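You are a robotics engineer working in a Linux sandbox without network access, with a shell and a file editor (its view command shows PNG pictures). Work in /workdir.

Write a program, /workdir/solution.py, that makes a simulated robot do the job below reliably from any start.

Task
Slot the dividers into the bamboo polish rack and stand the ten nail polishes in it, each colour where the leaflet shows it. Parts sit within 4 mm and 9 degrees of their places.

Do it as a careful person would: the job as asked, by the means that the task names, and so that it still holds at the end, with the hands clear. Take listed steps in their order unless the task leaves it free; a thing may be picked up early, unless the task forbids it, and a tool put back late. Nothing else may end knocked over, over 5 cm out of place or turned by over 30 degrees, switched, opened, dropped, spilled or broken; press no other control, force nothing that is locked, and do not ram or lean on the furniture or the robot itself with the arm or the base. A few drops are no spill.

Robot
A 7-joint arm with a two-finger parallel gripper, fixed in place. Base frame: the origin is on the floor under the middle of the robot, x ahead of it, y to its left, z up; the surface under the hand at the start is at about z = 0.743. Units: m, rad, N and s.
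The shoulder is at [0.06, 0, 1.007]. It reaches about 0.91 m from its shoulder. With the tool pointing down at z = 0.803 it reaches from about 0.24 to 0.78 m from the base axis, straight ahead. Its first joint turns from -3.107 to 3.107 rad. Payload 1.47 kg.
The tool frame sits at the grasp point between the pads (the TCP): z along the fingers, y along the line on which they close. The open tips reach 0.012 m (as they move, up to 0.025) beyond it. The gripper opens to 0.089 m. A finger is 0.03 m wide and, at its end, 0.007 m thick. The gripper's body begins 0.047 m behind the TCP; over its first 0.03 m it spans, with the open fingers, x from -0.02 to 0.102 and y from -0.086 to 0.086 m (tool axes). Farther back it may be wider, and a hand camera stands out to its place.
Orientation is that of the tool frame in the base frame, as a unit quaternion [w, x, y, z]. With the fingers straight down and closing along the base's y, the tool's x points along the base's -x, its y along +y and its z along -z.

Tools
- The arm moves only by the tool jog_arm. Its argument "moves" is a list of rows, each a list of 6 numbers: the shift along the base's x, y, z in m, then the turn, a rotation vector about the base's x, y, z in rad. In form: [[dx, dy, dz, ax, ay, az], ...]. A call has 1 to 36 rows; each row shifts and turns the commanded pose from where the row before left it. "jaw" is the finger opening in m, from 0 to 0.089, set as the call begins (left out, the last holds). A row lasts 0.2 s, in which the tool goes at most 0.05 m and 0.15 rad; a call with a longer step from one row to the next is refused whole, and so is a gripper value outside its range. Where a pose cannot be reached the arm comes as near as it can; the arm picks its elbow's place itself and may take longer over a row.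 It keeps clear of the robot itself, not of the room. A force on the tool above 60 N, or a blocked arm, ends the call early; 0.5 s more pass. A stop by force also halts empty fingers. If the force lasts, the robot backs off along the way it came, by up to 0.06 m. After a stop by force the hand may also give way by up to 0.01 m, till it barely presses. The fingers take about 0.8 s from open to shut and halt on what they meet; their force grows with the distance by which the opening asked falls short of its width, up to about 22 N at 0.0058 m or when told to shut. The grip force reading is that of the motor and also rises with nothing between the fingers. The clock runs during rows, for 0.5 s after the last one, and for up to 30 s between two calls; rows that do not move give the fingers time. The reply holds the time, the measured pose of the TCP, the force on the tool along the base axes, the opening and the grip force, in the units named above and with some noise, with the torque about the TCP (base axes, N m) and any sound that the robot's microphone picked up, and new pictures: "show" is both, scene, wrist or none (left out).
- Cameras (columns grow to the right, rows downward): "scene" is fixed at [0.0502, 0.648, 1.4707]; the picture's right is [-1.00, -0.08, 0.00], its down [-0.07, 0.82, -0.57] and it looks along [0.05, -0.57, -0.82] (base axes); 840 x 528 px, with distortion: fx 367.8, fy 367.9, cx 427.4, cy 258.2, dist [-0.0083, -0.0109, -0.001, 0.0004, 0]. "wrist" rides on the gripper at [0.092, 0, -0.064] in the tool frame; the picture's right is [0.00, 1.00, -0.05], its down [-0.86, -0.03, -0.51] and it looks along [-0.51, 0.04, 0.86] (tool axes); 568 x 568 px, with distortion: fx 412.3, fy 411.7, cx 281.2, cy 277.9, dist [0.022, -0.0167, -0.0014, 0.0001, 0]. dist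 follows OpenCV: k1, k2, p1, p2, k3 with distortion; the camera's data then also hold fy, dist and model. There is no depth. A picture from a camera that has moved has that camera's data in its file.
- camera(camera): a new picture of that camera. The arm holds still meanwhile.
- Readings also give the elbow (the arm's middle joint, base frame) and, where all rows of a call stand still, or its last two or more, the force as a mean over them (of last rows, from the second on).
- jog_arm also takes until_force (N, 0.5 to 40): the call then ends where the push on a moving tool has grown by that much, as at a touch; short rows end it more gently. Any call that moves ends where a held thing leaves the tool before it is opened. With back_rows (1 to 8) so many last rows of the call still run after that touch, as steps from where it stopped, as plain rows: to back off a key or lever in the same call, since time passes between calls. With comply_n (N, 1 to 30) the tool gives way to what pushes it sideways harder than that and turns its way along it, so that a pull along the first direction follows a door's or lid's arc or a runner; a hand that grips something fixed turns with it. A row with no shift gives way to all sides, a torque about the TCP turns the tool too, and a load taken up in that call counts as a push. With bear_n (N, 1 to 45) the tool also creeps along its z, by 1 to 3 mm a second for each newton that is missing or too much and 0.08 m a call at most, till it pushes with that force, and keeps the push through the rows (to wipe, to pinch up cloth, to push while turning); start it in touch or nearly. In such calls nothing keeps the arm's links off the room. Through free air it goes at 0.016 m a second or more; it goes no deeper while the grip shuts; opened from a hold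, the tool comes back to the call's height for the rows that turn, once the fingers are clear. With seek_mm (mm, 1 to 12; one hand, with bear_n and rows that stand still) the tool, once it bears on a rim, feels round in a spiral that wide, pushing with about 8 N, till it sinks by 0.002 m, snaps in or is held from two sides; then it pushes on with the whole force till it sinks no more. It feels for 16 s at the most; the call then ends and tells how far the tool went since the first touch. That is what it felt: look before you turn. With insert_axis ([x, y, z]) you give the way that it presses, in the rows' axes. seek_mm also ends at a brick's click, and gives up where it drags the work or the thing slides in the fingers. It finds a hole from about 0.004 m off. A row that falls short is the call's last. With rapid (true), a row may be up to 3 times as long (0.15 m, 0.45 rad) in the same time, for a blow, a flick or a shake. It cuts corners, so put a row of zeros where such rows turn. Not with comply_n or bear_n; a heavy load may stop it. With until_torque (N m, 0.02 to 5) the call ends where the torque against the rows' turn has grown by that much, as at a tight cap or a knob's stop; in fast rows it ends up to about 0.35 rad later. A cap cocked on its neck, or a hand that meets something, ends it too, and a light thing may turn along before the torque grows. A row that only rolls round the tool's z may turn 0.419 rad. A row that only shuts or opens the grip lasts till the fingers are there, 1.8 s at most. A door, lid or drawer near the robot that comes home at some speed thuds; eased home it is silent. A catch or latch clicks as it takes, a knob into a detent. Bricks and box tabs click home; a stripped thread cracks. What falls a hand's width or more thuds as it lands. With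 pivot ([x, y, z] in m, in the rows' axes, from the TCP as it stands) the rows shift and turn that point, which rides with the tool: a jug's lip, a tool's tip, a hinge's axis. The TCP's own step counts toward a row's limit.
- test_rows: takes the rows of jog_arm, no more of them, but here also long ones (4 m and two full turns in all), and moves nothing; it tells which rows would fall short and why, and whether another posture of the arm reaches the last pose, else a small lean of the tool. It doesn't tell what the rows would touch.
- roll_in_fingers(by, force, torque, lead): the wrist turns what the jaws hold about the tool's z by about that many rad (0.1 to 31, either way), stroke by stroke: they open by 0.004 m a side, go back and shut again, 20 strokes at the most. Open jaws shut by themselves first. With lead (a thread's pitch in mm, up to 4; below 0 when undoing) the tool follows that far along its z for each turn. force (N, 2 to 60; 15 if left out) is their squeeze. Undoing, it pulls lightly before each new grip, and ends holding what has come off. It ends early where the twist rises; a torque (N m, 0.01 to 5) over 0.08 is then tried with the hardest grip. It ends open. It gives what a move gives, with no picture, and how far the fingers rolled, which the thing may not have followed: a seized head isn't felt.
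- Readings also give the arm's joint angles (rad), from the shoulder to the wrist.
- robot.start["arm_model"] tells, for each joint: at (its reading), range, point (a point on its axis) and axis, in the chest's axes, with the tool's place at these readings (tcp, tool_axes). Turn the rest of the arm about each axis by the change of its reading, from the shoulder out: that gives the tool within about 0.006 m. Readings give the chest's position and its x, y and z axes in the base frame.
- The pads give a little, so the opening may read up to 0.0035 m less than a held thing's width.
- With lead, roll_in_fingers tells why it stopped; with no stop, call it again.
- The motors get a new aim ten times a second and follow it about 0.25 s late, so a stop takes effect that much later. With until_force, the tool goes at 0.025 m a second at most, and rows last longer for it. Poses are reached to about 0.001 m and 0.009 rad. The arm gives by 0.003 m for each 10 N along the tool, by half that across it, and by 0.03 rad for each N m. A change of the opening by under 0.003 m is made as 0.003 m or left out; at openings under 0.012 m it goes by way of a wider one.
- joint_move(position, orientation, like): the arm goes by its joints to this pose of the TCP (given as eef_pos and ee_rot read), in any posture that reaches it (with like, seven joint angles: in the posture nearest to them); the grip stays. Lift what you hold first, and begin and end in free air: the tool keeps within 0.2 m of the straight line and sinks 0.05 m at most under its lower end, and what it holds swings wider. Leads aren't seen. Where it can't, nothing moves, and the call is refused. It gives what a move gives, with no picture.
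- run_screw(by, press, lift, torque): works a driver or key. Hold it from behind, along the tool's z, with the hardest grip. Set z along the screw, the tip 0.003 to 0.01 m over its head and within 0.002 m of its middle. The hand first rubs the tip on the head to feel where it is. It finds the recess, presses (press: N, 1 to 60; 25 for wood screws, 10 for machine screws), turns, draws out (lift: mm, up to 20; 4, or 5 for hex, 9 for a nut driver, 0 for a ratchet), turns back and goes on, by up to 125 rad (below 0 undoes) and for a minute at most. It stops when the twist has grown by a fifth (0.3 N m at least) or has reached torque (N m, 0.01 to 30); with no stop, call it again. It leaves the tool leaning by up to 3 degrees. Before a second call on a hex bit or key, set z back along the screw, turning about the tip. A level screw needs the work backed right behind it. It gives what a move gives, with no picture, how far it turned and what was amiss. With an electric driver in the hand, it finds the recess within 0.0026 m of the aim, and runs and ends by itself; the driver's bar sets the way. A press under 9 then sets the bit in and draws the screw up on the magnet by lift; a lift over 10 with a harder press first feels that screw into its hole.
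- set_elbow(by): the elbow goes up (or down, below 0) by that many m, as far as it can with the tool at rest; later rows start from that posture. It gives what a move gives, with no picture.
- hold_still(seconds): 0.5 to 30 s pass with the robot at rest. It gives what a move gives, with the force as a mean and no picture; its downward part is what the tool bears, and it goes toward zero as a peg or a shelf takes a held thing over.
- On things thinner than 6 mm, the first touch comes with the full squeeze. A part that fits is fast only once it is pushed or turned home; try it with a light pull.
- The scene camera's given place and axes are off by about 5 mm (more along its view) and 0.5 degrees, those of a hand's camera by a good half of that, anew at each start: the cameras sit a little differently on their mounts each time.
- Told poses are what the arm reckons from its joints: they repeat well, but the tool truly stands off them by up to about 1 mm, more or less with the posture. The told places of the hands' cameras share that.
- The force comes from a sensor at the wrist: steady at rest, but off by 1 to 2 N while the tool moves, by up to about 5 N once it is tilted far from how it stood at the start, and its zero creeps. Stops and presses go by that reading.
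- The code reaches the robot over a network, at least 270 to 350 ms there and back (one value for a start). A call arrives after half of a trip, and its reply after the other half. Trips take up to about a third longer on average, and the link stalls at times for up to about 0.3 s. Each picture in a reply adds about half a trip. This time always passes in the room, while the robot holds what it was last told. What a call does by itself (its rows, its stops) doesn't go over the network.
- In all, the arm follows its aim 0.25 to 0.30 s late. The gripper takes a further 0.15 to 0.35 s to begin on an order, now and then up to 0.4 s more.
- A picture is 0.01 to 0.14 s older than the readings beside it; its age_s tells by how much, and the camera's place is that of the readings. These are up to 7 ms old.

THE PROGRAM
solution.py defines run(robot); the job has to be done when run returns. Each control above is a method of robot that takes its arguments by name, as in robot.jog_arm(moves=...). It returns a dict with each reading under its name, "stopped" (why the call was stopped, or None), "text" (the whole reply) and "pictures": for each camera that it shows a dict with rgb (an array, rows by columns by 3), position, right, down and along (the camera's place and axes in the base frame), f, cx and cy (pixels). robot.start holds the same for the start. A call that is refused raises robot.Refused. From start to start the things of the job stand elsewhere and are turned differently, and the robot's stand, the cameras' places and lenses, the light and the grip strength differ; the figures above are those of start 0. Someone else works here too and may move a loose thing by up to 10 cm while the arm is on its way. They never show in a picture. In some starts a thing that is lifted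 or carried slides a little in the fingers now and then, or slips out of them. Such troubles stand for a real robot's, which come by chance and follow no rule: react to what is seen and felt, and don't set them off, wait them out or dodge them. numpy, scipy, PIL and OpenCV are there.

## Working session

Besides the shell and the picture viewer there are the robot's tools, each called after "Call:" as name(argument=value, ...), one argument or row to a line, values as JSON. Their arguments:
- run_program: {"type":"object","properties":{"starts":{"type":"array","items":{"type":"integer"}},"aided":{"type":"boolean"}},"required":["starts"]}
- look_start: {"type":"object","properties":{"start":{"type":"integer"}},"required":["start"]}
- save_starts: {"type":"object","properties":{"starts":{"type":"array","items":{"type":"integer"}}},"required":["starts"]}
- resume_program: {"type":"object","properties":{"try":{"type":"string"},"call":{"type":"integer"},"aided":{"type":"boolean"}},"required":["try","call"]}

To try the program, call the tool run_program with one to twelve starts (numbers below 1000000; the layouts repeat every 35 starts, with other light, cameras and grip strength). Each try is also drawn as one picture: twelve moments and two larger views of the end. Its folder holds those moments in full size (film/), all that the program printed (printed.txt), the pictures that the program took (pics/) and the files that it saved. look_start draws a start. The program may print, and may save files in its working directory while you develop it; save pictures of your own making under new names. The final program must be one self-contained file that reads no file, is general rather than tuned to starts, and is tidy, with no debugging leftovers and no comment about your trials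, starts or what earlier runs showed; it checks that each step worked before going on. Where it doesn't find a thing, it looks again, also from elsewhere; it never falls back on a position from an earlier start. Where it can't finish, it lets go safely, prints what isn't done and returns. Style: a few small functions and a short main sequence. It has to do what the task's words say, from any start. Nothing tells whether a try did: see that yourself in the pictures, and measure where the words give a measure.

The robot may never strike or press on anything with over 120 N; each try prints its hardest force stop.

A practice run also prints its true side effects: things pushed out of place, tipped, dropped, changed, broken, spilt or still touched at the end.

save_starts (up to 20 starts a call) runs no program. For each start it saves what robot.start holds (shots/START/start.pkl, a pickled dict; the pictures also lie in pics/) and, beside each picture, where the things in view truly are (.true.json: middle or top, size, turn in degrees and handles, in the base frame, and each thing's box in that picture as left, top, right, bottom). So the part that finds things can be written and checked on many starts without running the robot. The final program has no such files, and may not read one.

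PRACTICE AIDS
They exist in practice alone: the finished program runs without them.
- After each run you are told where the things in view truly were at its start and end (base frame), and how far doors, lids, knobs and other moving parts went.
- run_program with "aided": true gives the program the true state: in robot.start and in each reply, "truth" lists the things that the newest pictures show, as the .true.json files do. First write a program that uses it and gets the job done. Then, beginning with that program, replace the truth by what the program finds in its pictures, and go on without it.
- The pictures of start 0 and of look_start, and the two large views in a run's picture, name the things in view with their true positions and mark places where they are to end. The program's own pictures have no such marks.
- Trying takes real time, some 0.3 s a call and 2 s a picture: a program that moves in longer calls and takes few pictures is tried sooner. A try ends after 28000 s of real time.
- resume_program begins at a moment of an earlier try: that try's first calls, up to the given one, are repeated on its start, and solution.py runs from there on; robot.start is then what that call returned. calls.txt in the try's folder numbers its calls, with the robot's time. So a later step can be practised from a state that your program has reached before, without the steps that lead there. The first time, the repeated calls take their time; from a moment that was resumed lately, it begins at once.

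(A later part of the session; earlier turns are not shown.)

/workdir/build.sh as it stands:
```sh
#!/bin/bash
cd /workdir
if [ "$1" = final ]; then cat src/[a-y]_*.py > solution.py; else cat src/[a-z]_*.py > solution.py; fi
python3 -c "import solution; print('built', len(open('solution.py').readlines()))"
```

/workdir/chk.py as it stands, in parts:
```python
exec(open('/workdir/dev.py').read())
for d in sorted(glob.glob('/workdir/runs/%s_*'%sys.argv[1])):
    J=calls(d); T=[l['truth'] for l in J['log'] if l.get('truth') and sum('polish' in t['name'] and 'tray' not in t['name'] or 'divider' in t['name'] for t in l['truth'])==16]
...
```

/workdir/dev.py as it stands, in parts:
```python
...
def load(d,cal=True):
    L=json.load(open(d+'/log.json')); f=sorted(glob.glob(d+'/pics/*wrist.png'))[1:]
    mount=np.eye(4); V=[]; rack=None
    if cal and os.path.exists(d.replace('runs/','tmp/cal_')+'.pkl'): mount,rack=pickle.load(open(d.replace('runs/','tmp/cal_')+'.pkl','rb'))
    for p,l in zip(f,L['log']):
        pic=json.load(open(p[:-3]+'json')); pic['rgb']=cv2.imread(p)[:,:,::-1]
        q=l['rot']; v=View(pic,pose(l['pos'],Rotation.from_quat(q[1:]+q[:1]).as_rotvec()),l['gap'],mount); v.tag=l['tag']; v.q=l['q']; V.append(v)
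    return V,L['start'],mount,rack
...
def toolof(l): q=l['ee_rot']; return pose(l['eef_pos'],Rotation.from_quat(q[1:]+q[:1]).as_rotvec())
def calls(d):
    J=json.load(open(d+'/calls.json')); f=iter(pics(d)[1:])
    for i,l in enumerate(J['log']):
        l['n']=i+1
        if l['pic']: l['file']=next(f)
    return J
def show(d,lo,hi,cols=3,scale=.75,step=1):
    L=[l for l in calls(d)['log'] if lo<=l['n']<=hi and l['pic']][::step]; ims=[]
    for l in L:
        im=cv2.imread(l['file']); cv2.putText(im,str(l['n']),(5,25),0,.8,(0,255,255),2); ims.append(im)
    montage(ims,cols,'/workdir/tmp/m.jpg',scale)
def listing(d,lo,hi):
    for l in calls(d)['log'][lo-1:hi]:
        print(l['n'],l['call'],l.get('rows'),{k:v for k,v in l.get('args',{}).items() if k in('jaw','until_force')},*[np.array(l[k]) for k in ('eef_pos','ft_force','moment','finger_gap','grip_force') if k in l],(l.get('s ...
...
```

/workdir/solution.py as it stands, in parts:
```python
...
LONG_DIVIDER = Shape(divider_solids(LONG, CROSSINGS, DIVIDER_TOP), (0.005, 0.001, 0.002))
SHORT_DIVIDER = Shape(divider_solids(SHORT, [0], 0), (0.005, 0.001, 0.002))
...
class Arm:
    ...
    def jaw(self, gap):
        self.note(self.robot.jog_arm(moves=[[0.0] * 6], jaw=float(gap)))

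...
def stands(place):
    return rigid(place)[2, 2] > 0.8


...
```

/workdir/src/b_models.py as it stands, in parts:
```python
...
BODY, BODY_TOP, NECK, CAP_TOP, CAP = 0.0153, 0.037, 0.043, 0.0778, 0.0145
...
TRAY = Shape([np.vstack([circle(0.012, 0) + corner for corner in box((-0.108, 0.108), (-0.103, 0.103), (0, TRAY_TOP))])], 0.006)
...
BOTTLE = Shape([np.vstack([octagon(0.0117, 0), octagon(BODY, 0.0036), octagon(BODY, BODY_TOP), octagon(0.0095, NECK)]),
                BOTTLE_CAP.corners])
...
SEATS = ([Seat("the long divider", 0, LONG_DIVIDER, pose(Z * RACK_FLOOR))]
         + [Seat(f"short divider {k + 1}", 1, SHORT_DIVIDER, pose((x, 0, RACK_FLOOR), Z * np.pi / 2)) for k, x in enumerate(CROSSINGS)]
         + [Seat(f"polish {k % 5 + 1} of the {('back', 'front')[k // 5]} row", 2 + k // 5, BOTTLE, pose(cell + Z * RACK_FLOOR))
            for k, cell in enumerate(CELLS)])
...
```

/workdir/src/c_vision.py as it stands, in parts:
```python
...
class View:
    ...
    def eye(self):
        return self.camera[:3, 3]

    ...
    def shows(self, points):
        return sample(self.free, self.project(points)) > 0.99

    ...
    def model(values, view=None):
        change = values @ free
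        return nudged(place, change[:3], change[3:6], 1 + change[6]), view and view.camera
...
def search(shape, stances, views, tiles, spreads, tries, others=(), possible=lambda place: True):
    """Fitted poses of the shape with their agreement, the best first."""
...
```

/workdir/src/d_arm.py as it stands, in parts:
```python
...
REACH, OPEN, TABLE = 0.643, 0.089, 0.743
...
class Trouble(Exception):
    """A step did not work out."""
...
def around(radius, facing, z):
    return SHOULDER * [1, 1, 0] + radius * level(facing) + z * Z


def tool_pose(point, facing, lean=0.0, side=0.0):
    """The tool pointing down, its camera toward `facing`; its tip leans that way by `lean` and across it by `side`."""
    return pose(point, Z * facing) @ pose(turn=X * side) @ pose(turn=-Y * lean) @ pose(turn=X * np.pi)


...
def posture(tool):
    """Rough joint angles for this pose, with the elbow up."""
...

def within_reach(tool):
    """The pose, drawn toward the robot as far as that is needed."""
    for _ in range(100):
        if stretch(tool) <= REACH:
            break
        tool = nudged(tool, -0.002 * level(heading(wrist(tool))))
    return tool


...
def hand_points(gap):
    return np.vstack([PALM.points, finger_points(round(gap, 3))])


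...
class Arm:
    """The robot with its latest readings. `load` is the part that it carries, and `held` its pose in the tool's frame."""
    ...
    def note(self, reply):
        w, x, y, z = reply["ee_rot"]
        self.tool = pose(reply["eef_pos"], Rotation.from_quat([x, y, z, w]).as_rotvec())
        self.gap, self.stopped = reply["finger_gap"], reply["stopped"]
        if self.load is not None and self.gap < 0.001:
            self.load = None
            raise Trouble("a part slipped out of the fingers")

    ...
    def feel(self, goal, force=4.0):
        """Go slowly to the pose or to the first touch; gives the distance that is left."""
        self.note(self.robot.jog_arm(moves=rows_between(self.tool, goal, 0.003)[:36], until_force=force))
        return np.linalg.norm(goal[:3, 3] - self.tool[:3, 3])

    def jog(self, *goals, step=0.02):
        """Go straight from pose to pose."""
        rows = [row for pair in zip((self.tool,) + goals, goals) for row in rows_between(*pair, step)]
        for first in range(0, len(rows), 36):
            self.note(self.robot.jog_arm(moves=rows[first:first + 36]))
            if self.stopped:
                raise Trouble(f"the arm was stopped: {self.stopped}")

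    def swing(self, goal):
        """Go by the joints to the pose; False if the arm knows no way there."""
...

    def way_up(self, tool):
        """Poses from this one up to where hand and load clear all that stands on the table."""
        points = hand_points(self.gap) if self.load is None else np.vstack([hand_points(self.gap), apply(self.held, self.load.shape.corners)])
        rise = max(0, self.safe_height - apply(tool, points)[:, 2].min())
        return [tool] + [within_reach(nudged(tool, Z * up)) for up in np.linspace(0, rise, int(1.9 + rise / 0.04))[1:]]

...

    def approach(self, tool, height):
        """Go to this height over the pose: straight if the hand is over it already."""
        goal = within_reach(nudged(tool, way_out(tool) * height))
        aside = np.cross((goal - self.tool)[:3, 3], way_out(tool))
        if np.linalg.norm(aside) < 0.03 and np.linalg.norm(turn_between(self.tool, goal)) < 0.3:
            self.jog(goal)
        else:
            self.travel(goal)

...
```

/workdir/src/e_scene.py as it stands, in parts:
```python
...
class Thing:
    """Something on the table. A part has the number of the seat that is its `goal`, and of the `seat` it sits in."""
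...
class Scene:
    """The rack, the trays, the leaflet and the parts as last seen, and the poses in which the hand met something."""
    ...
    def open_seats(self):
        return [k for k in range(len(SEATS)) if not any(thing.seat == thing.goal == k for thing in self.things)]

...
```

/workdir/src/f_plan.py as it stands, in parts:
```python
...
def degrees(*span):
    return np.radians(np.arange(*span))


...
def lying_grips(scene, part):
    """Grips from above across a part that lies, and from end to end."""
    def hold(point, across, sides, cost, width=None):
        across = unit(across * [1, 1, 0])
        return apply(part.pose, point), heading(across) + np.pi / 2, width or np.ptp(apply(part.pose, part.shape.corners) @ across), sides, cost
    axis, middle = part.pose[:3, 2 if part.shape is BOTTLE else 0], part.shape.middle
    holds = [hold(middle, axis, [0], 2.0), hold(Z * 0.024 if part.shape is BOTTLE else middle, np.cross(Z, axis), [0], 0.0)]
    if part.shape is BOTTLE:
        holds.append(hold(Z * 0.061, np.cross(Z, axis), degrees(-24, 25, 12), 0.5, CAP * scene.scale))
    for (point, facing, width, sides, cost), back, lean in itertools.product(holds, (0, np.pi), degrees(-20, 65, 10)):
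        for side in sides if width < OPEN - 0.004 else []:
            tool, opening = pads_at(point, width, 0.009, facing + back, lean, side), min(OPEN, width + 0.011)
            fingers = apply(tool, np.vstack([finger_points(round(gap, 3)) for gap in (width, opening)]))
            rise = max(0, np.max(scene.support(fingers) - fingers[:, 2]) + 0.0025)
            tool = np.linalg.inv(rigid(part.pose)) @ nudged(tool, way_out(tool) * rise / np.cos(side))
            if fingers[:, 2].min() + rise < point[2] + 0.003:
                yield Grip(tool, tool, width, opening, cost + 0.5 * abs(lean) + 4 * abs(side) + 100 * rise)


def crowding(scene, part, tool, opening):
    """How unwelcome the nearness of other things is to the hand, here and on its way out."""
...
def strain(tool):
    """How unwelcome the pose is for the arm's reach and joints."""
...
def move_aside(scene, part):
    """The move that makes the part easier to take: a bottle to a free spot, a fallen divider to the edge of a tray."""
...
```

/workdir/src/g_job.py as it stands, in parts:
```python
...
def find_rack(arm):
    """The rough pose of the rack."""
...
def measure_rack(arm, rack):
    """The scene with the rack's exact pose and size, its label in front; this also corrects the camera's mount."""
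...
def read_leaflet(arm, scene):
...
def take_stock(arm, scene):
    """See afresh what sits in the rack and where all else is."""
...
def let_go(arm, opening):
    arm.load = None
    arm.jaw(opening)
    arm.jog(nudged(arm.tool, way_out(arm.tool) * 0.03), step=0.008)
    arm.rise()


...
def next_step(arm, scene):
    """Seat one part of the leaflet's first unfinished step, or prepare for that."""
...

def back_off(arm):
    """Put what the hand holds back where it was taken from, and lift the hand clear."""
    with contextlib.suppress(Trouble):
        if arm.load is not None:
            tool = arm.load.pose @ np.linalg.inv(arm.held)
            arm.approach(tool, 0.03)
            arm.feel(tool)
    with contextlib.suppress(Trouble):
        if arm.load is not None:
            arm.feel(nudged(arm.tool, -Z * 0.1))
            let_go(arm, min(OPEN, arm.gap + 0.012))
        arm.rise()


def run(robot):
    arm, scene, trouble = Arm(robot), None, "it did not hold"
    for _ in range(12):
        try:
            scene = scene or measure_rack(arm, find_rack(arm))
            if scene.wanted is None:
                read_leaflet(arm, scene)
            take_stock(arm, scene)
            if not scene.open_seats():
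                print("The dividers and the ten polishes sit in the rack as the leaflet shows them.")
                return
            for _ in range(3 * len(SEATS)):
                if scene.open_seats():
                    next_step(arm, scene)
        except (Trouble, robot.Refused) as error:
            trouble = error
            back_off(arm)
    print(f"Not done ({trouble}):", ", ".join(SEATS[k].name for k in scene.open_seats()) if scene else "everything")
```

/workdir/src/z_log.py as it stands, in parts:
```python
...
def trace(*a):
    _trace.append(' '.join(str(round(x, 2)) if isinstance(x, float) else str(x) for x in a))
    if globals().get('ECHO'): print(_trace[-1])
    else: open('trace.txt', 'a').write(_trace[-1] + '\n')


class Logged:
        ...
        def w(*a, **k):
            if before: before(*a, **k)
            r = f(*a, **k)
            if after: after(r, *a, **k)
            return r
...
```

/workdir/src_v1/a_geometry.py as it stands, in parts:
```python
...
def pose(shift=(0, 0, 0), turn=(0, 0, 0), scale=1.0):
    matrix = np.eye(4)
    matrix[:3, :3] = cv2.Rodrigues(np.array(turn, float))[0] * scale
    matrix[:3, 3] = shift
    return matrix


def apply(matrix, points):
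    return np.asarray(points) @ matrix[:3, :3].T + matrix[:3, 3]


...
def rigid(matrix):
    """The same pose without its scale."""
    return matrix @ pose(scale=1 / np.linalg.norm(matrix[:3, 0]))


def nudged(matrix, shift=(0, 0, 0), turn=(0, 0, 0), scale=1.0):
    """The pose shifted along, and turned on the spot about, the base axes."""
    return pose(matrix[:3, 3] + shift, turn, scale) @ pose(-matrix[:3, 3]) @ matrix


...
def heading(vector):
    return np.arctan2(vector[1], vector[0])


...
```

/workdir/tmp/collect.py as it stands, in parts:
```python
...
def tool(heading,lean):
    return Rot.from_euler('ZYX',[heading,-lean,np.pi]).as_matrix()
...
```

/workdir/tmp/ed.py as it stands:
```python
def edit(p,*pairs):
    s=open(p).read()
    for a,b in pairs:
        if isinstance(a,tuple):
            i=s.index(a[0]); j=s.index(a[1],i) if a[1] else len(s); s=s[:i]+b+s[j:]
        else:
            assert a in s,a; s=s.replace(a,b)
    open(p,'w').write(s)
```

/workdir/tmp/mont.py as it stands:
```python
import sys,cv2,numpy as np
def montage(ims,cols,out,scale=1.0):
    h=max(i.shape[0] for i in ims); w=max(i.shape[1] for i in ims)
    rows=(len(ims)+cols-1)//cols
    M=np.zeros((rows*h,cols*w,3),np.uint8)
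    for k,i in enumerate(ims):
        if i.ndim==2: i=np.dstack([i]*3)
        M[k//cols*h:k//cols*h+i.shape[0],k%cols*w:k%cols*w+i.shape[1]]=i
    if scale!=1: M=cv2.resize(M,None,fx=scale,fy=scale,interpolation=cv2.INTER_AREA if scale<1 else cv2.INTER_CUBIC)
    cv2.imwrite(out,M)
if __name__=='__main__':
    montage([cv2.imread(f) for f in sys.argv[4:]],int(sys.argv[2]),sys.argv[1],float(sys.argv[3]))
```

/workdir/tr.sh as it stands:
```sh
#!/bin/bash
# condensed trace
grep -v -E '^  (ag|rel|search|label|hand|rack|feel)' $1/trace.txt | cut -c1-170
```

```bash
cd /workdir && sed -n '/^314 ASIDE/,/^4[0-9][0-9] INSERT/p' runs/014_start209/trace.txt | grep -v -E 'check_seat|search' | cut -c1-150; echo; sed -n '/^81 INSERT/,/INSERT goal 1/p' runs/014_start177/trace.txt | cut -c1-150; python3 -c "
exec(open('/workdir/dev.py').read())
listing('runs/014_start209',320,338); show('runs/014_start209',314,332)"
```

```text
314 ASIDE goal 5 [0.35 0.58] cost 1.72 w 13 lean 30>60 up 0 1
  rel BOTTL 0.88 [ 0.4  -0.16]
  ag pick BOTTL 0.88
  rel BOTTL 0.87 [-0.14 -0.1 ]
  ag pick BOTTL 0.82
  feel 1.6 [-0.4, -1.6, 0.1]
  hand [ 2.74 -0.53 -1.95] [8.53 0.03 4.92]
  feel 17.9 [0.9, 4.6, -1.2]
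330 TROUBLE the spot for a part is not free
  feel 3.4 [-0.5, -1.9, 0.5]
  feel 99.9 [-1.0, -2.4, 0.8]
338 STOCK
  rel RACK 0.23 [ 2.3 -2.2]
  rack [ 38.67 -35.33]
  rel RACK 0.7 [-0.01 -0.33]
398  stock: LE_ LO0@0 SH1@1 SH2@2 SH3@3 SH4@4 BO6@6 BO7@7 BO8@8 BO9@9 TR TR BO10 BO13 BO11 BO12 BO5_ BO14_
398 ASIDE goal 5 [0.34 0.58] cost 1.86 w 13 lean 30>60 up 0 1
  rel BOTTL 0.82 [-0.35 -0.84]
  ag pick BOTTL 0.82
  rel BOTTL 0.87 [-0.15  0.12]
  ag pick BOTTL 0.85
  feel 1.5 [-0.5, -1.7, -0.3]
  hand [ 2.38 -1.29  0.19] [5.64 0.03 3.25]
  feel 4.7 [-0.2, 1.6, -0.5]
417 INSERT goal 5 [0.26 0.47] cost 0.04 w 13 lean 0>0 up 1 1

81 INSERT goal 0 [0.74 0.2 ] cost 0.83 w 3 lean 0>0 up 1 1
  rel LONG_ 0.83 [ 0.1  -0.27]
  ag pick LONG_ 0.83
  rel LONG_ 0.84 [ 0.11 -0.1 ]
  ag pick LONG_ 0.81
  feel 1.3 [0.0, 0.2, -0.4]
  hand [-1.14 -0.01  0.44] [-0.   -0.06  0.04]
  rel RACK 0.82 [ 0.06 -0.12]
  hand [-0.81  0.56 -0.04] [-0.   -0.05  0.04]
  rel RACK 0.75 [0.37 0.13]
  feel 22.2 [-0.3, 0.3, -0.2]
  hand [-0.68  0.34  0.53] [ 0.   -0.06 -0.01]
  rel RACK 0.75 [-0.06  0.5 ]
  feel 2.4 [-0.2, 0.6, 0.2]
106 INSERT goal 1 [0.41 0.46] cost 0.95 w 3 lean 10>10 up 1 1
320 camera 0 {} 
321 jog_arm 1 {} [0.369 0.517 0.821] [ 0.1 -1.3 -0.1] [ 0.18  0.   -0.01] 0.0256 0.1 
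322 jog_arm 12 {'until_force': 5.0} [0.372 0.517 0.787] [-0.4 -1.6  0.1] [ 0.21 -0.06 -0.05] 0.0256 0.2 
323 jog_arm 1 {'jaw': 0.0} [0.371 0.517 0.786] [-0.5 -1.5  0.1] [ 0.18 -0.07 -0.04] 0.0141 27.9 
324 jog_arm 4 {} [0.37  0.517 0.807] [-0.1 -1.6 -0.5] [ 0.19 -0.02 -0.04] 0.0141 27.9 
325 jog_arm 6 {} [0.37  0.517 0.907] [-0.3 -1.9 -0.5] [ 0.23 -0.04 -0.05] 0.0141 28.0 
326 joint_move 0 {} [0.603 0.13  0.951] [ 1.1  4.4 -1. ] [-0.39  0.05 -0.39] 0.0137 28.3 
327 jog_arm 7 {} [0.603 0.13  0.869] [ 1.   4.3 -1. ] [-0.39  0.04 -0.37] 0.0137 27.5 
328 camera 0 {} 
329 jog_arm 2 {} [0.603 0.126 0.837] [ 0.5  4.5 -1.2] [-0.41 -0.02 -0.43] 0.0137 27.7 
330 jog_arm 8 {'until_force': 3.0} [0.603 0.126 0.834] [ 0.9  4.6 -1.2] [-0.4   0.01 -0.44] 0.0137 27.9 stopped in row 3: the force on the tool 
331 jog_arm 6 {} [0.603 0.126 0.95 ] [ 1.   4.3 -1.1] [-0.38  0.03 -0.44] 0.0137 27.5 
332 joint_move 0 {} [0.365 0.513 0.907] [-0.4 -1.7 -0.6] [ 0.21 -0.06 -0.03] 0.0137 27.9 
333 jog_arm 7 {} [0.365 0.513 0.813] [-0.5 -1.8 -0.5] [ 0.22 -0.09 -0.03] 0.0137 27.6 
334 jog_arm 11 {'until_force': 4.0} [0.368 0.515 0.786] [-0.5 -1.9  0.5] [ 0.17 -0.07 -0.02] 0.0137 28.0 stopped in row 11: the force on the tool
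335 jog_arm 34 {'until_force': 4.0} [0.368 0.515 0.786] [-1.  -2.4  0.8] [ 0.15 -0.08 -0.04] 0.0137 28.3 stopped in row 3: the force on the tool 
336 jog_arm 1 {'jaw': 0.0257} [0.368 0.515 0.787] [ 0.2 -0.9  2.5] [ 0.19 -0.08 -0.03] 0.0256 0.1 
337 jog_arm 4 {} [0.363 0.513 0.815] [-0.5 -1.5  0.2] [ 0.18 -0.07 -0.03] 0.0256 0.1 
338 jog_arm 6 {} [0.363 0.514 0.908] [-0.7 -1.5 -0.3] [ 0.22 -0.09 -0.05] 0.0256 0.1 
```

View /workdir/tmp/m.jpg

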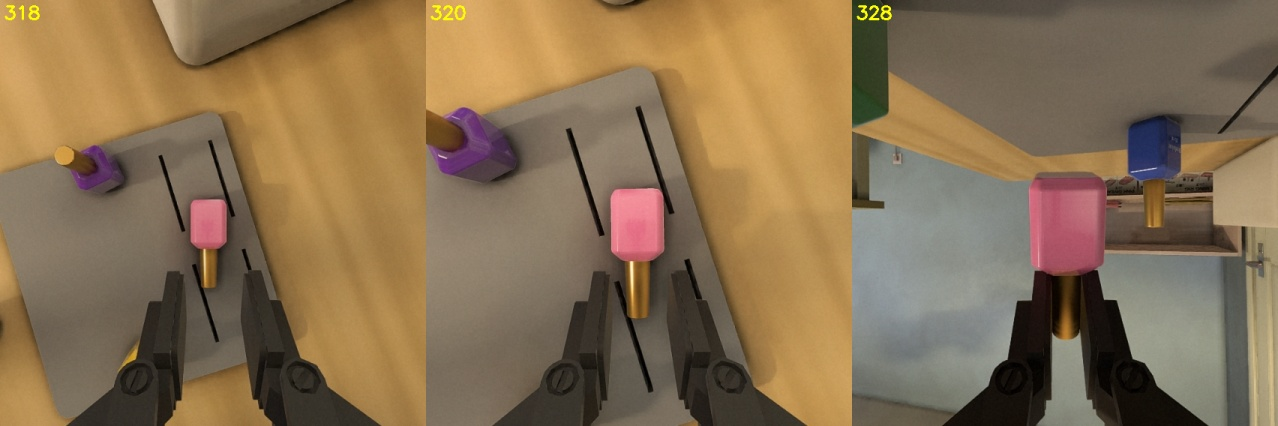

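```bash
cd /workdir && ./tr.sh runs/014_start209 | head -30; python3 -c "
exec(open('/workdir/dev.py').read())
J=calls('runs/014_start209')['log']
last=None
for l in J:
    for t in l.get('truth') or []:
        if 'rack' in t['name'] and (last is None or np.linalg.norm(np.subtract(t['centre'],last))>.002): print(l['n'],t['centre'],t['yaw']); last=t['centre']
for n in (326,327,329,330):
    T=toolof(J[n-1]); P=apply(T,hand_points(.014)); print(n,T[:3,2],T[:3,0],P[P[:,2].argmin()])
print([ (l['n']) for l in J if l.get('truth') and any('rack' in t['name'] for t in l['truth']) and 270<l['n']<350])
listing('runs/014_start209',405,416)
"
```

```text
30 RACK [456.43 273.58 740.79] 41.25 scale 0.930 mount [ 0.52 -0.42 -2.2 ]
39 STOCK
87  stock: LE_ TR TR SH1 SH2 SH3 SH4 LO0 BO10 BO11 BO12 BO9 BO13 BO8 BO6 BO5_ BO7_ BO14_
87 INSERT goal 0 [0.7  0.16] cost 0.15 w 3 lean 0>0 up 1 1
108 INSERT goal 1 [0.41 0.52] cost 1.04 w 3 lean 15>15 up 1 1
129 INSERT goal 2 [0.31 0.57] cost 1.46 w 3 lean 10>10 up 1 1
150 INSERT goal 3 [0.35 0.6 ] cost 1.37 w 3 lean 15>15 up 1 1
171 INSERT goal 4 [0.38 0.49] cost 1.27 w 3 lean 15>15 up 1 1
192 INSERT goal 9 [0.62 0.03] cost 0.0 w 13 lean 0>0 up 1 1
213 INSERT goal 8 [0.63 0.13] cost 0.01 w 13 lean 0>0 up 1 1
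234 INSERT goal 6 [0.22 0.51] cost 0.03 w 13 lean 0>0 up 1 1
255 ASIDE goal 5 [ 0.71 -0.02] cost 2.34 w 28 lean 10>10 up 0 0
274 ASIDE goal 7 [0.31 0.31] cost 2.2 w 13 lean 30>60 up 0 1
293 INSERT goal 7 [0.64 0.05] cost 0.04 w 13 lean 0>0 up 1 1
314 ASIDE goal 5 [0.35 0.58] cost 1.72 w 13 lean 30>60 up 0 1
330 TROUBLE the spot for a part is not free
338 STOCK
398  stock: LE_ LO0@0 SH1@1 SH2@2 SH3@3 SH4@4 BO6@6 BO7@7 BO8@8 BO9@9 TR TR BO10 BO13 BO11 BO12 BO5_ BO14_
398 ASIDE goal 5 [0.34 0.58] cost 1.86 w 13 lean 30>60 up 0 1
417 INSERT goal 5 [0.26 0.47] cost 0.04 w 13 lean 0>0 up 1 1
438 INSERT goal 10 [0.34 0.44] cost 0.16 w 13 lean 0>0 up 1 1
459 INSERT goal 13 [0.53 0.12] cost 0.19 w 13 lean 0>0 up 1 1
480 INSERT goal 11 [0.25 0.57] cost 1.48 w 13 lean 0>0 up 1 1
501 INSERT goal 12 [0.7  0.08] cost 1.22 w 13 lean 0>0 up 1 1
522 ASIDE goal 14 [0.21 0.41] cost 2.74 w 13 lean 32>60 up 0 1
541 INSERT goal 14 [0.33 0.48] cost 1.01 w 13 lean 0>0 up 1 1
562 STOCK
574  stock: LE_ LO0@0 SH1@1 SH2@2 SH3@3 SH4@4 BO5@5 BO6@6 BO7@7 BO8@8 BO9@9 BO10@10 BO11@11 BO12@12 BO13@13 BO14@14
cpu 150.64
1 [0.455, 0.273, 0.757] 41.0
326 [0.493, 0.238, 0.757] 15.0
326 [ 0.433 -0.752 -0.497] [-0.248  0.431 -0.868] [0.569 0.231 0.876]
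327 [ 0.432 -0.75  -0.5  ] [-0.249  0.434 -0.866] [0.533 0.21  0.794]
329 [ 0.557 -0.664 -0.499] [-0.323  0.381 -0.866] [0.552 0.219 0.762]
330 [ 0.554 -0.659 -0.509] [-0.329  0.388 -0.861] [0.552 0.22  0.76 ]
[271, 272, 273, 274, 275, 276, 277, 278, 279, 280, 281, 282, 283, 284, 285, 286, 287, 288, 289, 290, 291, 292, 293, 294, 295, 296, 297, 298, 299, 300, 301, 302, 303, 304, 305, 306, 307, 308, 309, 310, 311, 312, 313, 314, 315, 316, 317, 318, 319, 320, 321, 322, 323, 324, 325, 326, 327, 328, 329, 330, 331, 332, 333, 334, 335, 336, 337, 338, 339, 340, 341, 342, 343, 344, 345, 346, 347, 348, 349]
405 jog_arm 1 {} [0.369 0.522 0.822] [-0.2 -1.5 -0.4] [ 0.23 -0.02 -0.05] 0.0256 0.1 
406 jog_arm 12 {'until_force': 5.0} [0.37  0.524 0.785] [-0.5 -1.7 -0.3] [ 0.24 -0.06 -0.08] 0.0256 0.1 
407 jog_arm 1 {'jaw': 0.0} [0.37  0.524 0.785] [-0.5 -1.8  0. ] [ 0.23 -0.06 -0.07] 0.0141 28.0 
408 jog_arm 5 {} [0.37  0.523 0.806] [-0.1 -1.6 -0.9] [ 0.23 -0.01 -0.04] 0.0141 27.6 
409 jog_arm 6 {} [0.369 0.522 0.907] [-0.3 -1.7 -0.7] [ 0.23 -0.04 -0.07] 0.0141 28.1 
410 joint_move 0 {} [0.238 0.468 0.951] [ 0.1  2.1 -1.4] [-0.15 -0.1  -0.25] 0.0141 27.9 
411 jog_arm 7 {} [0.239 0.468 0.87 ] [-0.3  2.4 -1.3] [-0.18 -0.13 -0.3 ] 0.0141 28.4 
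412 camera 0 {} 
413 jog_arm 2 {} [0.238 0.467 0.836] [-0.1  2.1 -1.6] [-0.15 -0.14 -0.26] 0.0141 28.3 
414 jog_arm 7 {'until_force': 3.0} [0.24  0.468 0.821] [-0.2  1.6 -0.5] [-0.12 -0.17 -0.22] 0.0141 27.5 stopped in row 7: the force on the tool 
415 jog_arm 1 {'jaw': 0.024491525883640265} [0.24  0.468 0.821] [-0.2  1.7 -1. ] [-0.11 -0.14 -0.2 ] 0.0248 0.0 
416 jog_arm 4 {} [0.24  0.468 0.851] [-0.1  1.8 -1. ] [-0.12 -0.13 -0.21] 0.0248 0.1 
```

```bash
cd /workdir && python3 -c "
exec(open('/workdir/dev.py').read())
J=calls('runs/014_start209')
print(J['start'].keys()); print(json.dumps(J['start']['arm_model'])[:1500]); print({k:v for k,v in J['log'][325].items() if k!='truth'})
"
```

```text
dict_keys(['stopped', 'time_s', 'eef_pos', 'ee_rot', 'ft_force', 'moment', 'finger_gap', 'grip_force', 'joint angles', 'elbow', 'chest position', 'chest axes', 'truth', 'arm_model'])
{"at": [1.39644, -0.79657, -1.06395, 2.06926, -0.67928, 1.53781, -2.62044], "range": [[-3.05433, 3.05433], [-2.02458, 2.05949], [-3.05433, 3.05433], [-0.05236, 3.15905], [-3.05433, 3.05433], [-1.65806, 3.10669], [-3.05433, 3.05433]], "point": [[0.06, 0.0, 0.0], [0.06, 0.0, 0.0], [0.0237, -0.2063, 0.2049], [0.0719, -0.1967, 0.2231], [0.3946, -0.0677, 0.2734], [0.3946, -0.0677, 0.2734], [0.461, -0.03, 0.1767]], "axis": [[0.0, 0.0, 1.0], [-0.9848, 0.1735, 0.0], [-0.1241, -0.7041, 0.6992], [-0.372, 0.6862, 0.6251], [0.8673, 0.497, -0.0295], [-0.4973, 0.8676, -0.0038], [0.005, -0.0015, -1.0]], "slides": [false, false, false, false, false, false, false], "tcp": [0.4618, -0.0302, 0.0269], "tool_axes": [[-1.0, 0.0007, -0.005], [0.0007, 1.0, -0.0015], [0.005, -0.0015, -1.0]]}
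{'stopped': None, 'time_s': 611.0, 'eef_pos': [0.6029, 0.1302, 0.951], 'ee_rot': [0.434, 0.433, 0.749, -0.251], 'ft_force': [1.1, 4.4, -1.0], 'moment': [-0.39, 0.05, -0.39], 'finger_gap': 0.0137, 'grip_force': 28.3, 'joint angles': [0.552, 0.377, 0.051, 1.852, -1.121, 1.325, -0.949], 'elbow': [0.1921, 0.0841, 1.26], 'chest position': [-0.0001, 0.0002, 1.007], 'chest axes': [[1.0, 0.0, 0.0], [0.0, 1.0, 0.0], [0.0, 0.0, 1.0]], 'call': 'joint_move', 'args': {'position': [0.6030691343913136, 0.12983113018429734, 0.9506155230262895], 'orientation': [0.4330127018922194, 0.4330127018922193, 0.75, -0.25000000000000006], 'like': [0.6470300533363973, 0.40732382208776174, 0.0, 1.9404740340819613, -1.1057073061090228, 1.2926769451294668, -0.8269528001265323]}, 'rows': 0, 'pic': False, 'n': 326}
```

```bash
cd /workdir && cat >> dev.py <<'E'
def fk(M,q,chest=(0,0,1.007)):
    T=np.eye(4)
    for p,a,d in zip(M['point'],M['axis'],np.subtract(q,M['at'])): T=T@pose(p)@pose(turn=np.multiply(a,d))@pose(np.negative(p))
    E=np.eye(4); E[:3,:3]=np.array(M['tool_axes']).T; E[:3,3]=M['tcp']
    return pose(chest)@T@E
def loadsc(f):
    L=pickle.load(open(f,'rb')); sc=Scene(L[-2]); sc.known=ConvexHull(L[-1])
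    for n,p,s,g in L[:-2]:
        t=Thing(globals()[n],p,s); t.goal=g; sc.things.append(t)
    return sc
def savesc(sc,f): pickle.dump([([k for k,v in globals().items() if v is t.shape][0],t.pose,t.seat,t.goal) for t in sc.things]+[sc.rack,sc.known.points],open(f,'wb'))
E
cat > tmp/t22.py <<'E'
exec(open('/workdir/dev.py').read())
J=calls('runs/014_start209'); M=J['start']['arm_model']; L=J['log']
a,b=np.array(L[324]['joint angles']),np.array(L[325]['joint angles'])
print(a,b,L[325]['time_s']-L[324]['time_s'])
for u in np.linspace(0,1,11):
    T=fk(M,a+(b-a)*u); P=apply(T,hand_points(.014)); print(round(u,1),T[:3,3],P[P[:,2].argmin()])
# all runs: worst sag
for d in sorted(glob.glob('runs/01[34]_*')):
    J=calls(d); M=J['start']['arm_model']; last=J['start']; worst=[]
    table=float(re.search(r'RACK \[.* (\S+)\s*\] ',open(d+'/trace.txt').read())[1])/1000
    for l in J['log']:
        if l['call']=='joint_move' and 'refused' not in l:
            a,b=np.array(last['joint angles']),np.array(l['joint angles'])
            z=[apply(fk(M,a+(b-a)*u),hand_points(l['finger_gap']))[:,2].min() for u in np.linspace(0,1,11)]
            worst.append((round((min(z)-table)*1000),round(1000*(min(z[0],z[-1])-min(z))),l['n']))
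        if 'joint angles' in l: last=l
    print(d,sorted(worst)[:3],sorted(worst,key=lambda w:-w[1])[:2])
E
python3 tmp/t22.py
```

```text
[ 0.831  0.342  0.093  1.89   0.642  0.724 -1.464] [ 0.552  0.377  0.051  1.852 -1.121  1.325 -0.949] 3.8999999999999773
0.0 [0.37  0.517 0.907] [0.358 0.511 0.878]
0.1 [0.383 0.486 0.893] [0.397 0.488 0.864]
0.2 [0.398 0.452 0.88 ] [0.414 0.451 0.852]
0.3 [0.417 0.415 0.871] [0.434 0.41  0.844]
0.4 [0.439 0.374 0.865] [0.443 0.393 0.839]
0.5 [0.464 0.332 0.864] [0.469 0.346 0.836]
0.6 [0.49  0.288 0.868] [0.498 0.299 0.839]
0.7 [0.519 0.245 0.88 ] [0.529 0.252 0.85 ]
0.8 [0.547 0.204 0.897] [0.502 0.321 0.861]
0.9 [0.576 0.166 0.921] [0.535 0.276 0.865]
1.0 [0.603 0.131 0.951] [0.569 0.232 0.876]
runs/013_start144 [(66, 66, 395), (83, 53, 405), (108, 31, 386)] [(66, 66, 395), (83, 53, 405)]
runs/013_start151 [(134, 0, 146), (134, 0, 253), (134, 0, 316)] [(271, 3, 1), (184, 1, 22)]
runs/013_start152 [(130, 5, 287), (132, 2, 110), (133, 0, 89)] [(130, 5, 287), (179, 3, 402)]
runs/013_start156 [(134, 0, 232), (134, 0, 381), (134, 0, 444)] [(180, 1, 46), (179, 1, 49)]
runs/013_start160 [(131, 3, 170), (133, 1, 107), (134, 0, 128)] [(256, 13, 1), (131, 3, 170)]
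runs/013_start165 [(86, 50, 353), (93, 42, 343), (127, 10, 334)] [(86, 50, 353), (93, 42, 343)]
runs/013_start166 [(131, 3, 175), (134, 0, 366), (134, 0, 387)] [(131, 3, 175), (158, 1, 99)]
runs/013_start167 [(115, 21, 110), (121, 14, 278), (130, 4, 288)] [(115, 21, 110), (121, 14, 278)]
runs/013_start172 [(123, 11, 127), (126, 8, 104), (131, 4, 449)] [(123, 11, 127), (126, 8, 104)]
runs/013_start173 [(126, 7, 104), (132, 1, 167), (133, 1, 146)] [(263, 14, 1), (126, 7, 104)]
runs/013_start174 [(116, 19, 723), (122, 12, 485), (127, 8, 475)] [(116, 19, 723), (122, 12, 485)]
runs/013_start183 [(122, 13, 104), (132, 0, 83), (134, 0, 146)] [(259, 15, 1), (122, 13, 104)]
runs/014_start176 [(134, 0, 104), (134, 0, 167), (134, 0, 272)] [(271, 4, 1), (135, 1, 146)]
runs/014_start177 [(133, 0, 401), (133, 1, 108), (134, 0, 171)] [(240, 3, 1), (133, 1, 108)]
runs/014_start178 [(134, 0, 247), (134, 0, 268), (134, 0, 289)] [(179, 4, 257), (154, 3, 192)]
runs/014_start179 [(130, 4, 104), (134, 0, 83), (134, 0, 230)] [(149, 6, 93), (130, 4, 104)]
runs/014_start180 [(134, 0, 125), (134, 0, 188), (134, 0, 230)] [(266, 13, 1), (134, 1, 167)]
runs/014_start182 [(133, 2, 104), (134, 0, 125), (134, 0, 226)] [(246, 6, 1), (133, 2, 104)]
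runs/014_start184 [(128, 7, 373), (130, 5, 383), (134, 0, 167)] [(128, 7, 373), (130, 5, 383)]
runs/014_start185 [(134, 0, 182), (134, 0, 203), (134, 0, 371)] [(243, 5, 1), (266, 0, 4)]
runs/014_start206 [(98, 36, 301), (114, 22, 261), (127, 7, 453)] [(98, 36, 301), (114, 22, 261)]
runs/014_start208 [(96, 39, 318), (126, 8, 140), (126, 9, 308)] [(96, 39, 318), (126, 9, 308)]
runs/014_start209 [(95, 40, 326), (98, 37, 332), (98, 37, 410)] [(95, 40, 326), (98, 37, 332)]
runs/014_start218 [(124, 9, 140), (133, 0, 119), (134, 0, 161)] [(172, 12, 255), (124, 9, 140)]
```

```bash
cd /workdir; cat > knock.py <<'E'
exec(open('/workdir/dev.py').read())
for d in sorted(glob.glob('/workdir/runs/%s_*'%sys.argv[1])):
    J=calls(d); prev={}; out=[]; last=J['start']
    for l in J['log']:
        before=last
        if 'eef_pos' in l: last=l
        now={}
        for t in l.get('truth') or []: now.setdefault(t['name'],[]).append(t)
        for name,ts in now.items():
            old=prev.get(name)
            if old and len(old[1])==len(ts):
                for a,b in zip(old[1],ts):
                    if 'centre' not in a: continue
                    m=np.linalg.norm(np.subtract(a['centre'],b['centre']))
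                    near=min(np.linalg.norm(np.subtract(b['centre'],last['eef_pos'])),np.linalg.norm(np.subtract(a['centre'],before['eef_pos'])))
                    holding=(last['grip_force']>5 or before['grip_force']>5) and near<(.11 if 'long' in name else .075) and 'rack' not in name and 'tray' not in name
                    if m>float(sys.argv[2] if len(sys.argv)>2 else .0025) and not holding and (len(ts)==1 or m<.04): out.append('%d-%d %s %s %.0fmm d%.0f'%(old[0],l['n'],l['call'][:5],name[:12],m*1000,near*1000))
            prev[name]=(l['n'],ts)
    print(d[-12:],'; '.join(out))
E
python3 knock.py '01[34]' | cut -c1-700
```

```text
013_start144 
013_start151 
013_start152 251-252 jog_a short divide 4mm d101
013_start156 
013_start160 
013_start165 352-353 joint bamboo polis 23mm d222; 352-353 joint long divider 24mm d213; 352-353 joint short divide 21mm d226; 352-353 joint short divide 28mm d201; 352-353 joint short divide 35mm d180; 352-353 joint short divide 14mm d255; 352-353 joint yellow nail  8mm d254; 352-353 joint teal nail po 24mm d193; 352-353 joint orange nail  31mm d167; 352-353 joint green nail p 41mm d146
013_start166 
013_start167 
013_start172 
013_start173 
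013_start174 327-328 jog_a teal nail po 69mm d105
013_start183 90-91 jog_a purple nail  8mm d209; 90-91 jog_a teal nail po 3mm d153; 91-92 jog_a pink nail po 7mm d237; 91-92 jog_a purple nail  11mm d209; 91-92 jog_a teal nail po 8mm d155; 91-92 jog_a yellow nail  6mm d192
014_start176 
014_start177 
014_start178 
014_start179 
014_start180 
014_start182 
014_start184 
014_start185 
014_start206 
014_start208 
014_start209 325-326 joint bamboo polis 52mm d248; 325-326 joint long divider 52mm d239; 325-326 joint short divide 30mm d261; 325-326 joint black nail p 43mm d249; 325-326 joint teal nail po 55mm d235; 325-326 joint red nail pol 69mm d226; 325-326 joint orange nail  83mm d223; 325-326 joint blue nail po 9mm d193; 325-326 joint green nail p 8mm d176; 335-336 jog_a yellow nail  5mm d82; 335-336 jog_a purple nail  3mm d126
014_start218 126-127 jog_a pink nail po 4mm d233; 126-127 jog_a purple nail  4mm d207; 126-127 jog_a teal nail po 5mm d149; 126-127 jog_a yellow nail  5mm d187
```

```bash
cd /workdir && cat > tmp/e1.py <<'E'
from ed import edit
edit('/workdir/src/d_arm.py',
('''def within_reach(tool):''','''def reckoned(model, joints):
    """The tool's pose at these joint angles, as seen from the chest."""
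    chain = np.eye(4)
    for point, axis, turn in zip(np.array(model["point"]), np.array(model["axis"]), joints - model["at"]):
        chain = chain @ pose(point, axis * turn) @ pose(-point)
    return chain @ pose(model["tcp"], Rotation.from_matrix(np.transpose(model["tool_axes"])).as_rotvec())


def within_reach(tool):'''),
('''        self.gap, self.stopped = reply["finger_gap"], reply["stopped"]''','''        self.gap, self.joints, self.stopped = reply["finger_gap"], reply["joint angles"], reply["stopped"]'''),
(('    def way_up(self, tool):','    def approach('),'''    def lowest(self, tool):
        """The height of the lowest point of hand and load."""
        points = hand_points(self.gap) if self.load is None else np.vstack([hand_points(self.gap), apply(self.held, self.load.shape.corners)])
        return apply(tool, points)[:, 2].min()

    def sag(self, goal):
        """How far hand and load dip on the joints' way to the pose."""
        heights = [self.lowest(reckoned(self.robot.start["arm_model"], joints)) for joints in np.linspace(self.joints, posture(goal), 13)]
        return np.max(np.linspace(heights[0], heights[-1], len(heights)) - heights)

    def way_up(self, tool, spare=0.0):
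        """Poses from this one up to where hand and load clear all that stands on the table."""
        rise = max(0, self.safe_height + spare - self.lowest(tool))
        return [tool] + [within_reach(nudged(tool, Z * up)) for up in np.linspace(0, rise, int(1.9 + rise / 0.04))[1:]]

    def rise(self, spare=0.0):
        self.jog(*self.way_up(self.tool, spare)[1:])

    def swing_over(self, goal):
        """Go by the joints to high over the pose; False if the arm knows no way there."""
        spare = 1.2 * self.sag(self.way_up(goal)[-1])
        self.rise(spare)
        return self.swing(self.way_up(goal, spare)[-1])

    def travel(self, goal):
        """Go up, over and down to the pose; where the arm knows no direct way, with the tool upright in between."""
        def upright(tool):
            return self.way_up(within_reach(tool_pose(tool[:3, 3], heading(tool[:3, 1]) + np.pi / 2)), 0.02)[-1]
        way = self.way_up(goal)[::-1]
        if not self.swing_over(goal):
            self.jog(upright(self.tool))
            if not self.swing_over(upright(way[0])):
                raise Trouble("the arm finds no way to a pose")
        self.jog(*way)

'''))
edit('/workdir/src/f_plan.py',
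('''    holds = [hold(middle, axis, [0], 2.0), hold(Z * 0.024 if part.shape is BOTTLE else middle, np.cross(Z, axis), [0], 0.0)]
    if part.shape is BOTTLE:
        holds.append(hold(Z * 0.061, np.cross(Z, axis), degrees(-24, 25, 12), 0.5, CAP * scene.scale))
    for (point, facing, width, sides, cost), back, lean in itertools.product(holds, (0, np.pi), degrees(-20, 65, 10)):
''','''    holds = [hold(middle, axis, [0], 2.0), hold(Z * 0.024 if part.shape is BOTTLE else middle, np.cross(Z, axis), [0], 0.0)]
    if part.shape is BOTTLE:
        holds.append(hold(Z * 0.008, np.cross(Z, axis), degrees(-10, 11, 10), 3.0))
        holds += [hold(Z * up, np.cross(Z, axis), degrees(-36, 37, 12), cost, CAP * scene.scale) for up, cost in ((0.061, 0.5), (0.072, 4.0))]
    for (point, facing, width, sides, cost), back, lean in itertools.product(holds, (0, np.pi), np.r_[degrees(-20, 40, 10), degrees(40, 61, 5)]):
'''))
E
cd tmp && python3 e1.py && cd .. && cat > tmp/t21.py <<'E'
exec(open('/workdir/dev.py').read())
sc=loadsc('tmp/sc179.pkl')
b=[t for t in sc.things if t.goal==9][0]
p0=b.pose.copy(); c=apply(p0,BOTTLE.middle)
for r in (0.70,0.76,0.82,0.87):
  row=[]
  for turn in range(0,181,20):
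    spot=around(r,np.radians(14),c[2])
    b.pose=pose(spot,Z*(np.radians(14+turn)-heading(p0[:3,2])))@pose(-c)@p0
    keep=sc.things; sc.things=[t for t in keep if t.shape is not TRAY or t.pose[1,3]>.3]
    G=[(g.cost+strain(rigid(b.pose)@g.tool),g) for g in lying_grips(sc,b)]
    G=[(c_+crowding(sc,b,rigid(b.pose)@g.tool,g.opening),g.width) for c_,g in G if c_<20]
    sc.things=keep
    row.append('%5.1f/%2.0f'%(min(G)[0],min(G)[1]*1000) if G else '   --   ')
  print(r,*row)
b.pose=p0; t=time.time(); m=move_aside(sc,b); print(m.cost,m.grip and m.grip.width,time.time()-t)
E
python3 tmp/t21.py
```

```text
0.7   0.0/30   0.1/30   0.2/30   0.3/30   0.7/30   0.7/30   0.3/30   0.2/30   0.1/30   0.1/30
0.76   0.3/30   0.3/30   0.5/30   1.3/30   2.3/14   2.1/14   1.5/30   0.8/30   0.5/30   0.4/30
0.82   0.9/30   0.9/30   1.5/30   3.4/75   3.1/75   3.1/75   3.4/14   1.8/14   1.2/14   1.3/30
0.87   2.1/30   2.1/30   5.9/30    --      5.0/75   5.0/75   4.9/14   3.6/14   2.2/14   2.6/14
6.935180683135603 0.0295770934427384 4.300034999847412
```

```bash
cd /workdir && cat > tmp/e2.py <<'E'
from ed import edit
edit('/workdir/src/g_job.py',
(('def back_off(arm):',None),'''def back_off(arm):
    """Put what the hand holds back where it was taken from, or else down where it is, and lift the hand clear."""
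    with contextlib.suppress(Trouble):
        if arm.load is not None:
            arm.approach(arm.load.pose @ np.linalg.inv(arm.held), 0.03, Z)
    with contextlib.suppress(Trouble):
        if arm.load is not None:
            any(arm.feel(nudged(arm.tool, -Z * 0.06)) > 0.005 for _ in range(4))
            let_go(arm, min(OPEN, arm.gap + 0.012))
        arm.rise()


def fill(arm, scene):
    for _ in range(3 * len(SEATS)):
        if scene.open_seats():
            next_step(arm, scene)


def run(robot):
    arm, scene, trouble, left = Arm(robot), None, "it did not hold", []
    while len(left) < 30 and left[-6:].count(left[-1] if left else None) < 6:
        try:
            scene = scene or measure_rack(arm, find_rack(arm))
            if scene.wanted is None:
                read_leaflet(arm, scene)
            take_stock(arm, scene)
            if not scene.open_seats():
                print("The dividers and the ten polishes sit in the rack as the leaflet shows them.")
                return
            fill(arm, scene)
        except (Trouble, robot.Refused) as error:
            trouble = error
            back_off(arm)
        left.append(", ".join(SEATS[k].name for k in scene.open_seats()) if scene else "everything")
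    print(f"Not done ({trouble}): {left[-1]}")
'''))
E
python3 - <<'E'
exec(open('/workdir/dev.py').read())
J=calls('/workdir/runs/014_start185')['log']
l=[l for l in J if 'eef_pos' in l][-1]; print(l['eef_pos'], l['finger_gap'])
E
```

```text
[0.4232, 0.2364, 0.9417] 0.0267
```

```bash
cd /workdir && cat > tmp/e2.py <<'E'
from ed import edit
edit('/workdir/src/g_job.py',
(('def back_off(arm):',None),'''def back_off(arm):
    """Put what the hand holds back where it was taken from, or else down where it is, and lift the hand clear."""
    with contextlib.suppress(Trouble):
        if arm.load is not None:
            arm.approach(nudged(arm.load.pose @ np.linalg.inv(arm.held), Z * 0.02), 0)
    with contextlib.suppress(Trouble):
        if arm.load is not None:
            for _ in range(4):
                if arm.feel(nudged(arm.tool, -Z * 0.06)) > 0.005:
                    break
            let_go(arm, min(OPEN, arm.gap + 0.012))
    with contextlib.suppress(Trouble):
        arm.rise(0.08)


# ---------------------------------------------------------------- the job

def assemble(arm, scene):
    """Look afresh and seat what is not seated yet; True if that look showed the job done."""
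    if scene.wanted is None:
        read_leaflet(arm, scene)
    take_stock(arm, scene)
    done = not scene.open_seats()
    while scene.open_seats():
        next_step(arm, scene)
    return done


def run(robot):
    arm, scene, done, trouble, setbacks = Arm(robot), None, False, "it did not hold", collections.Counter()
    while not done and max(setbacks.values(), default=0) < 6:
        try:
            scene = scene or measure_rack(arm, find_rack(arm))
            done = assemble(arm, scene)
        except (Trouble, robot.Refused) as error:
            trouble = error
        back_off(arm)
        left = ", ".join(SEATS[k].name for k in scene.open_seats()) if scene else "everything"
        setbacks[left] += 1
    print("The dividers and the polishes sit in the rack as the leaflet shows." if done else f"Not done ({trouble}): {left or 'the last check'}")
'''))
E
cd tmp && python3 e2.py && cd .. && ./build.sh
```

```text
built 1284
```

```bash
cd /workdir && ./tr.sh runs/014_start182 | sed -n 6,24p; ./tr.sh runs/014_start184 | sed -n 11,22p; python3 - <<'E'
exec(open('/workdir/dev.py').read())
for d in sorted(glob.glob('runs/01[234]_*')):
    J=calls(d)['log']
    for l in J:
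        if 'left the tool' in (l.get('stopped') or ''):
            n=l['n']; k=max(i for i in range(n) if J[i].get('args',{}).get('jaw')==0)
            print(d,n,'rise %.0f'%(1000*(l['eef_pos'][2]-J[k]['eef_pos'][2])),'t %.1f'%(l['time_s']-J[k]['time_s']),l['rows'],l['stopped'][:18])
E
```

```text
123 INSERT goal 2 [0.45 0.5 ] cost 0.72 w 3 lean 10>10 up 1 1
144 INSERT goal 3 [0.35 0.58] cost 0.86 w 3 lean 10>10 up 1 1
   ! 155 jog_arm stopped in row 6: the held thing left the tool; the commanded pose is now the measured one {}
155 TROUBLE a part slipped out of the fingers
155 STOCK
203  stock: LE_ LO0@0 SH1@1 SH2@2 TR TR SH3 SH4 BO14 BO8 BO7 BO10 BO6 BO9 BO5 BO13 BO12 BO11
203 INSERT goal 3 [0.4 0.6] cost 1.24 w 3 lean 10>10 up 1 1
224 INSERT goal 4 [0.36 0.57] cost 1.38 w 3 lean 1>10 up 1 1
245 INSERT goal 8 [0.71 0.02] cost 0.06 w 14 lean 0>0 up 1 1
266 INSERT goal 7 [0.58 0.16] cost 0.07 w 14 lean 0>0 up 1 1
287 INSERT goal 6 [0.25 0.48] cost 0.01 w 14 lean 0>0 up 1 1
308 INSERT goal 9 [0.35 0.42] cost 0.15 w 14 lean 0>0 up 1 1
   ! 319 jog_arm stopped in row 6: the held thing left the tool; the commanded pose is now the measured one {}
319 TROUBLE a part slipped out of the fingers
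319 STOCK
367  stock: LE_ LO0@0 SH1@1 SH2@2 SH3@3 SH4@4 BO6@6 BO7@7 BO8@8 TR TR BO14 BO10 BO5 BO12 BO13 BO11 BO9
367 INSERT goal 5 [0.28 0.42] cost 0.02 w 14 lean 0>0 up 1 1
388 INSERT goal 9 [0.33 0.42] cost 0.15 w 14 lean 0>0 up 1 1
409 INSERT goal 14 [0.22 0.53] cost 0.27 w 14 lean 10>10 up 1 1
   ! 260 jog_arm stopped in row 5: the held thing left the tool; the commanded pose is now the measured one {}
260 TROUBLE a part slipped out of the fingers
260 STOCK
308  stock: LE_ LO0@0 SH1@1 SH2@2 SH3@3 SH4@4 BO7@7 TR TR BO14 BO12 BO9 BO11 BO10 BO13 BO8 BO6 BO5_
308 INSERT goal 9 [0.37 0.46] cost 0.04 w 15 lean 0>0 up 1 1
329 INSERT goal 8 [0.26 0.46] cost 0.02 w 15 lean 0>0 up 1 1
350 INSERT goal 6 [0.63 0.11] cost 0.06 w 15 lean 0>0 up 1 1
371 ASIDE goal 5 [ 0.74 -0.01] cost 2.56 w 15 lean 32>60 up 0 1
390 INSERT goal 5 [0.31 0.53] cost 0.04 w 15 lean 0>0 up 1 1
411 INSERT goal 14 [0.64 0.16] cost 0.29 w 15 lean 10>10 up 1 1
432 INSERT goal 12 [0.32 0.41] cost 0.02 w 15 lean 0>0 up 1 1
453 INSERT goal 11 [0.84 0.12] cost 1.87 w 15 lean 20>20 up 1 1
runs/012_start141 98 rise 97 t 3.9 6 stopped in row 5: 
runs/013_start152 118 rise 21 t 1.9 5 stopped in row 5: 
runs/013_start156 140 rise 132 t 4.2 6 stopped in row 6: 
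runs/014_start182 155 rise 130 t 4.0 6 stopped in row 6: 
runs/014_start182 319 rise 114 t 3.9 6 stopped in row 6: 
runs/014_start184 260 rise 114 t 3.7 6 stopped in row 5: 
```

```bash
cd /workdir && cat > src/zz_drop.py.off <<'E'


_pick = pick
_count = []


def pick(arm, scene, part, grip):
    _pick(arm, scene, part, grip)
    if not _count:
        rng = np.random.default_rng(int(scene.rack[0, 3] * 1e3))
        _count.extend([rng, {LONG_DIVIDER: [rng.random() < .6], SHORT_DIVIDER: list(rng.permutation([1, 0, 0, 0])), BOTTLE: list(rng.permutation([1, 1] + [0] * 8))}])
    rng, plan = _count
    if stands(part.pose) and plan[part.shape] and plan[part.shape].pop():
        trace(len(LOG.log), 'DROP')
        arm.jog(within_reach(nudged(arm.tool, np.r_[rng.normal(0, .005, 2), rng.uniform(.04, .08)], np.r_[rng.normal(0, .06, 2), 0])))
        arm.jaw(grip.opening)
        arm.jaw(0)
E
cat > build.sh <<'E'
#!/bin/bash
cd /workdir
if [ "$1" = final ]; then cat src/[a-y]_*.py > solution.py; elif [ "$1" = drop ]; then cat src/[a-z]_*.py src/zz_drop.py.off > solution.py; else cat src/[a-z]_*.py > solution.py; fi
python3 -c "import solution; print('built', len(open('solution.py').readlines()))"
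E
./build.sh drop
```

```text
built 1301
```

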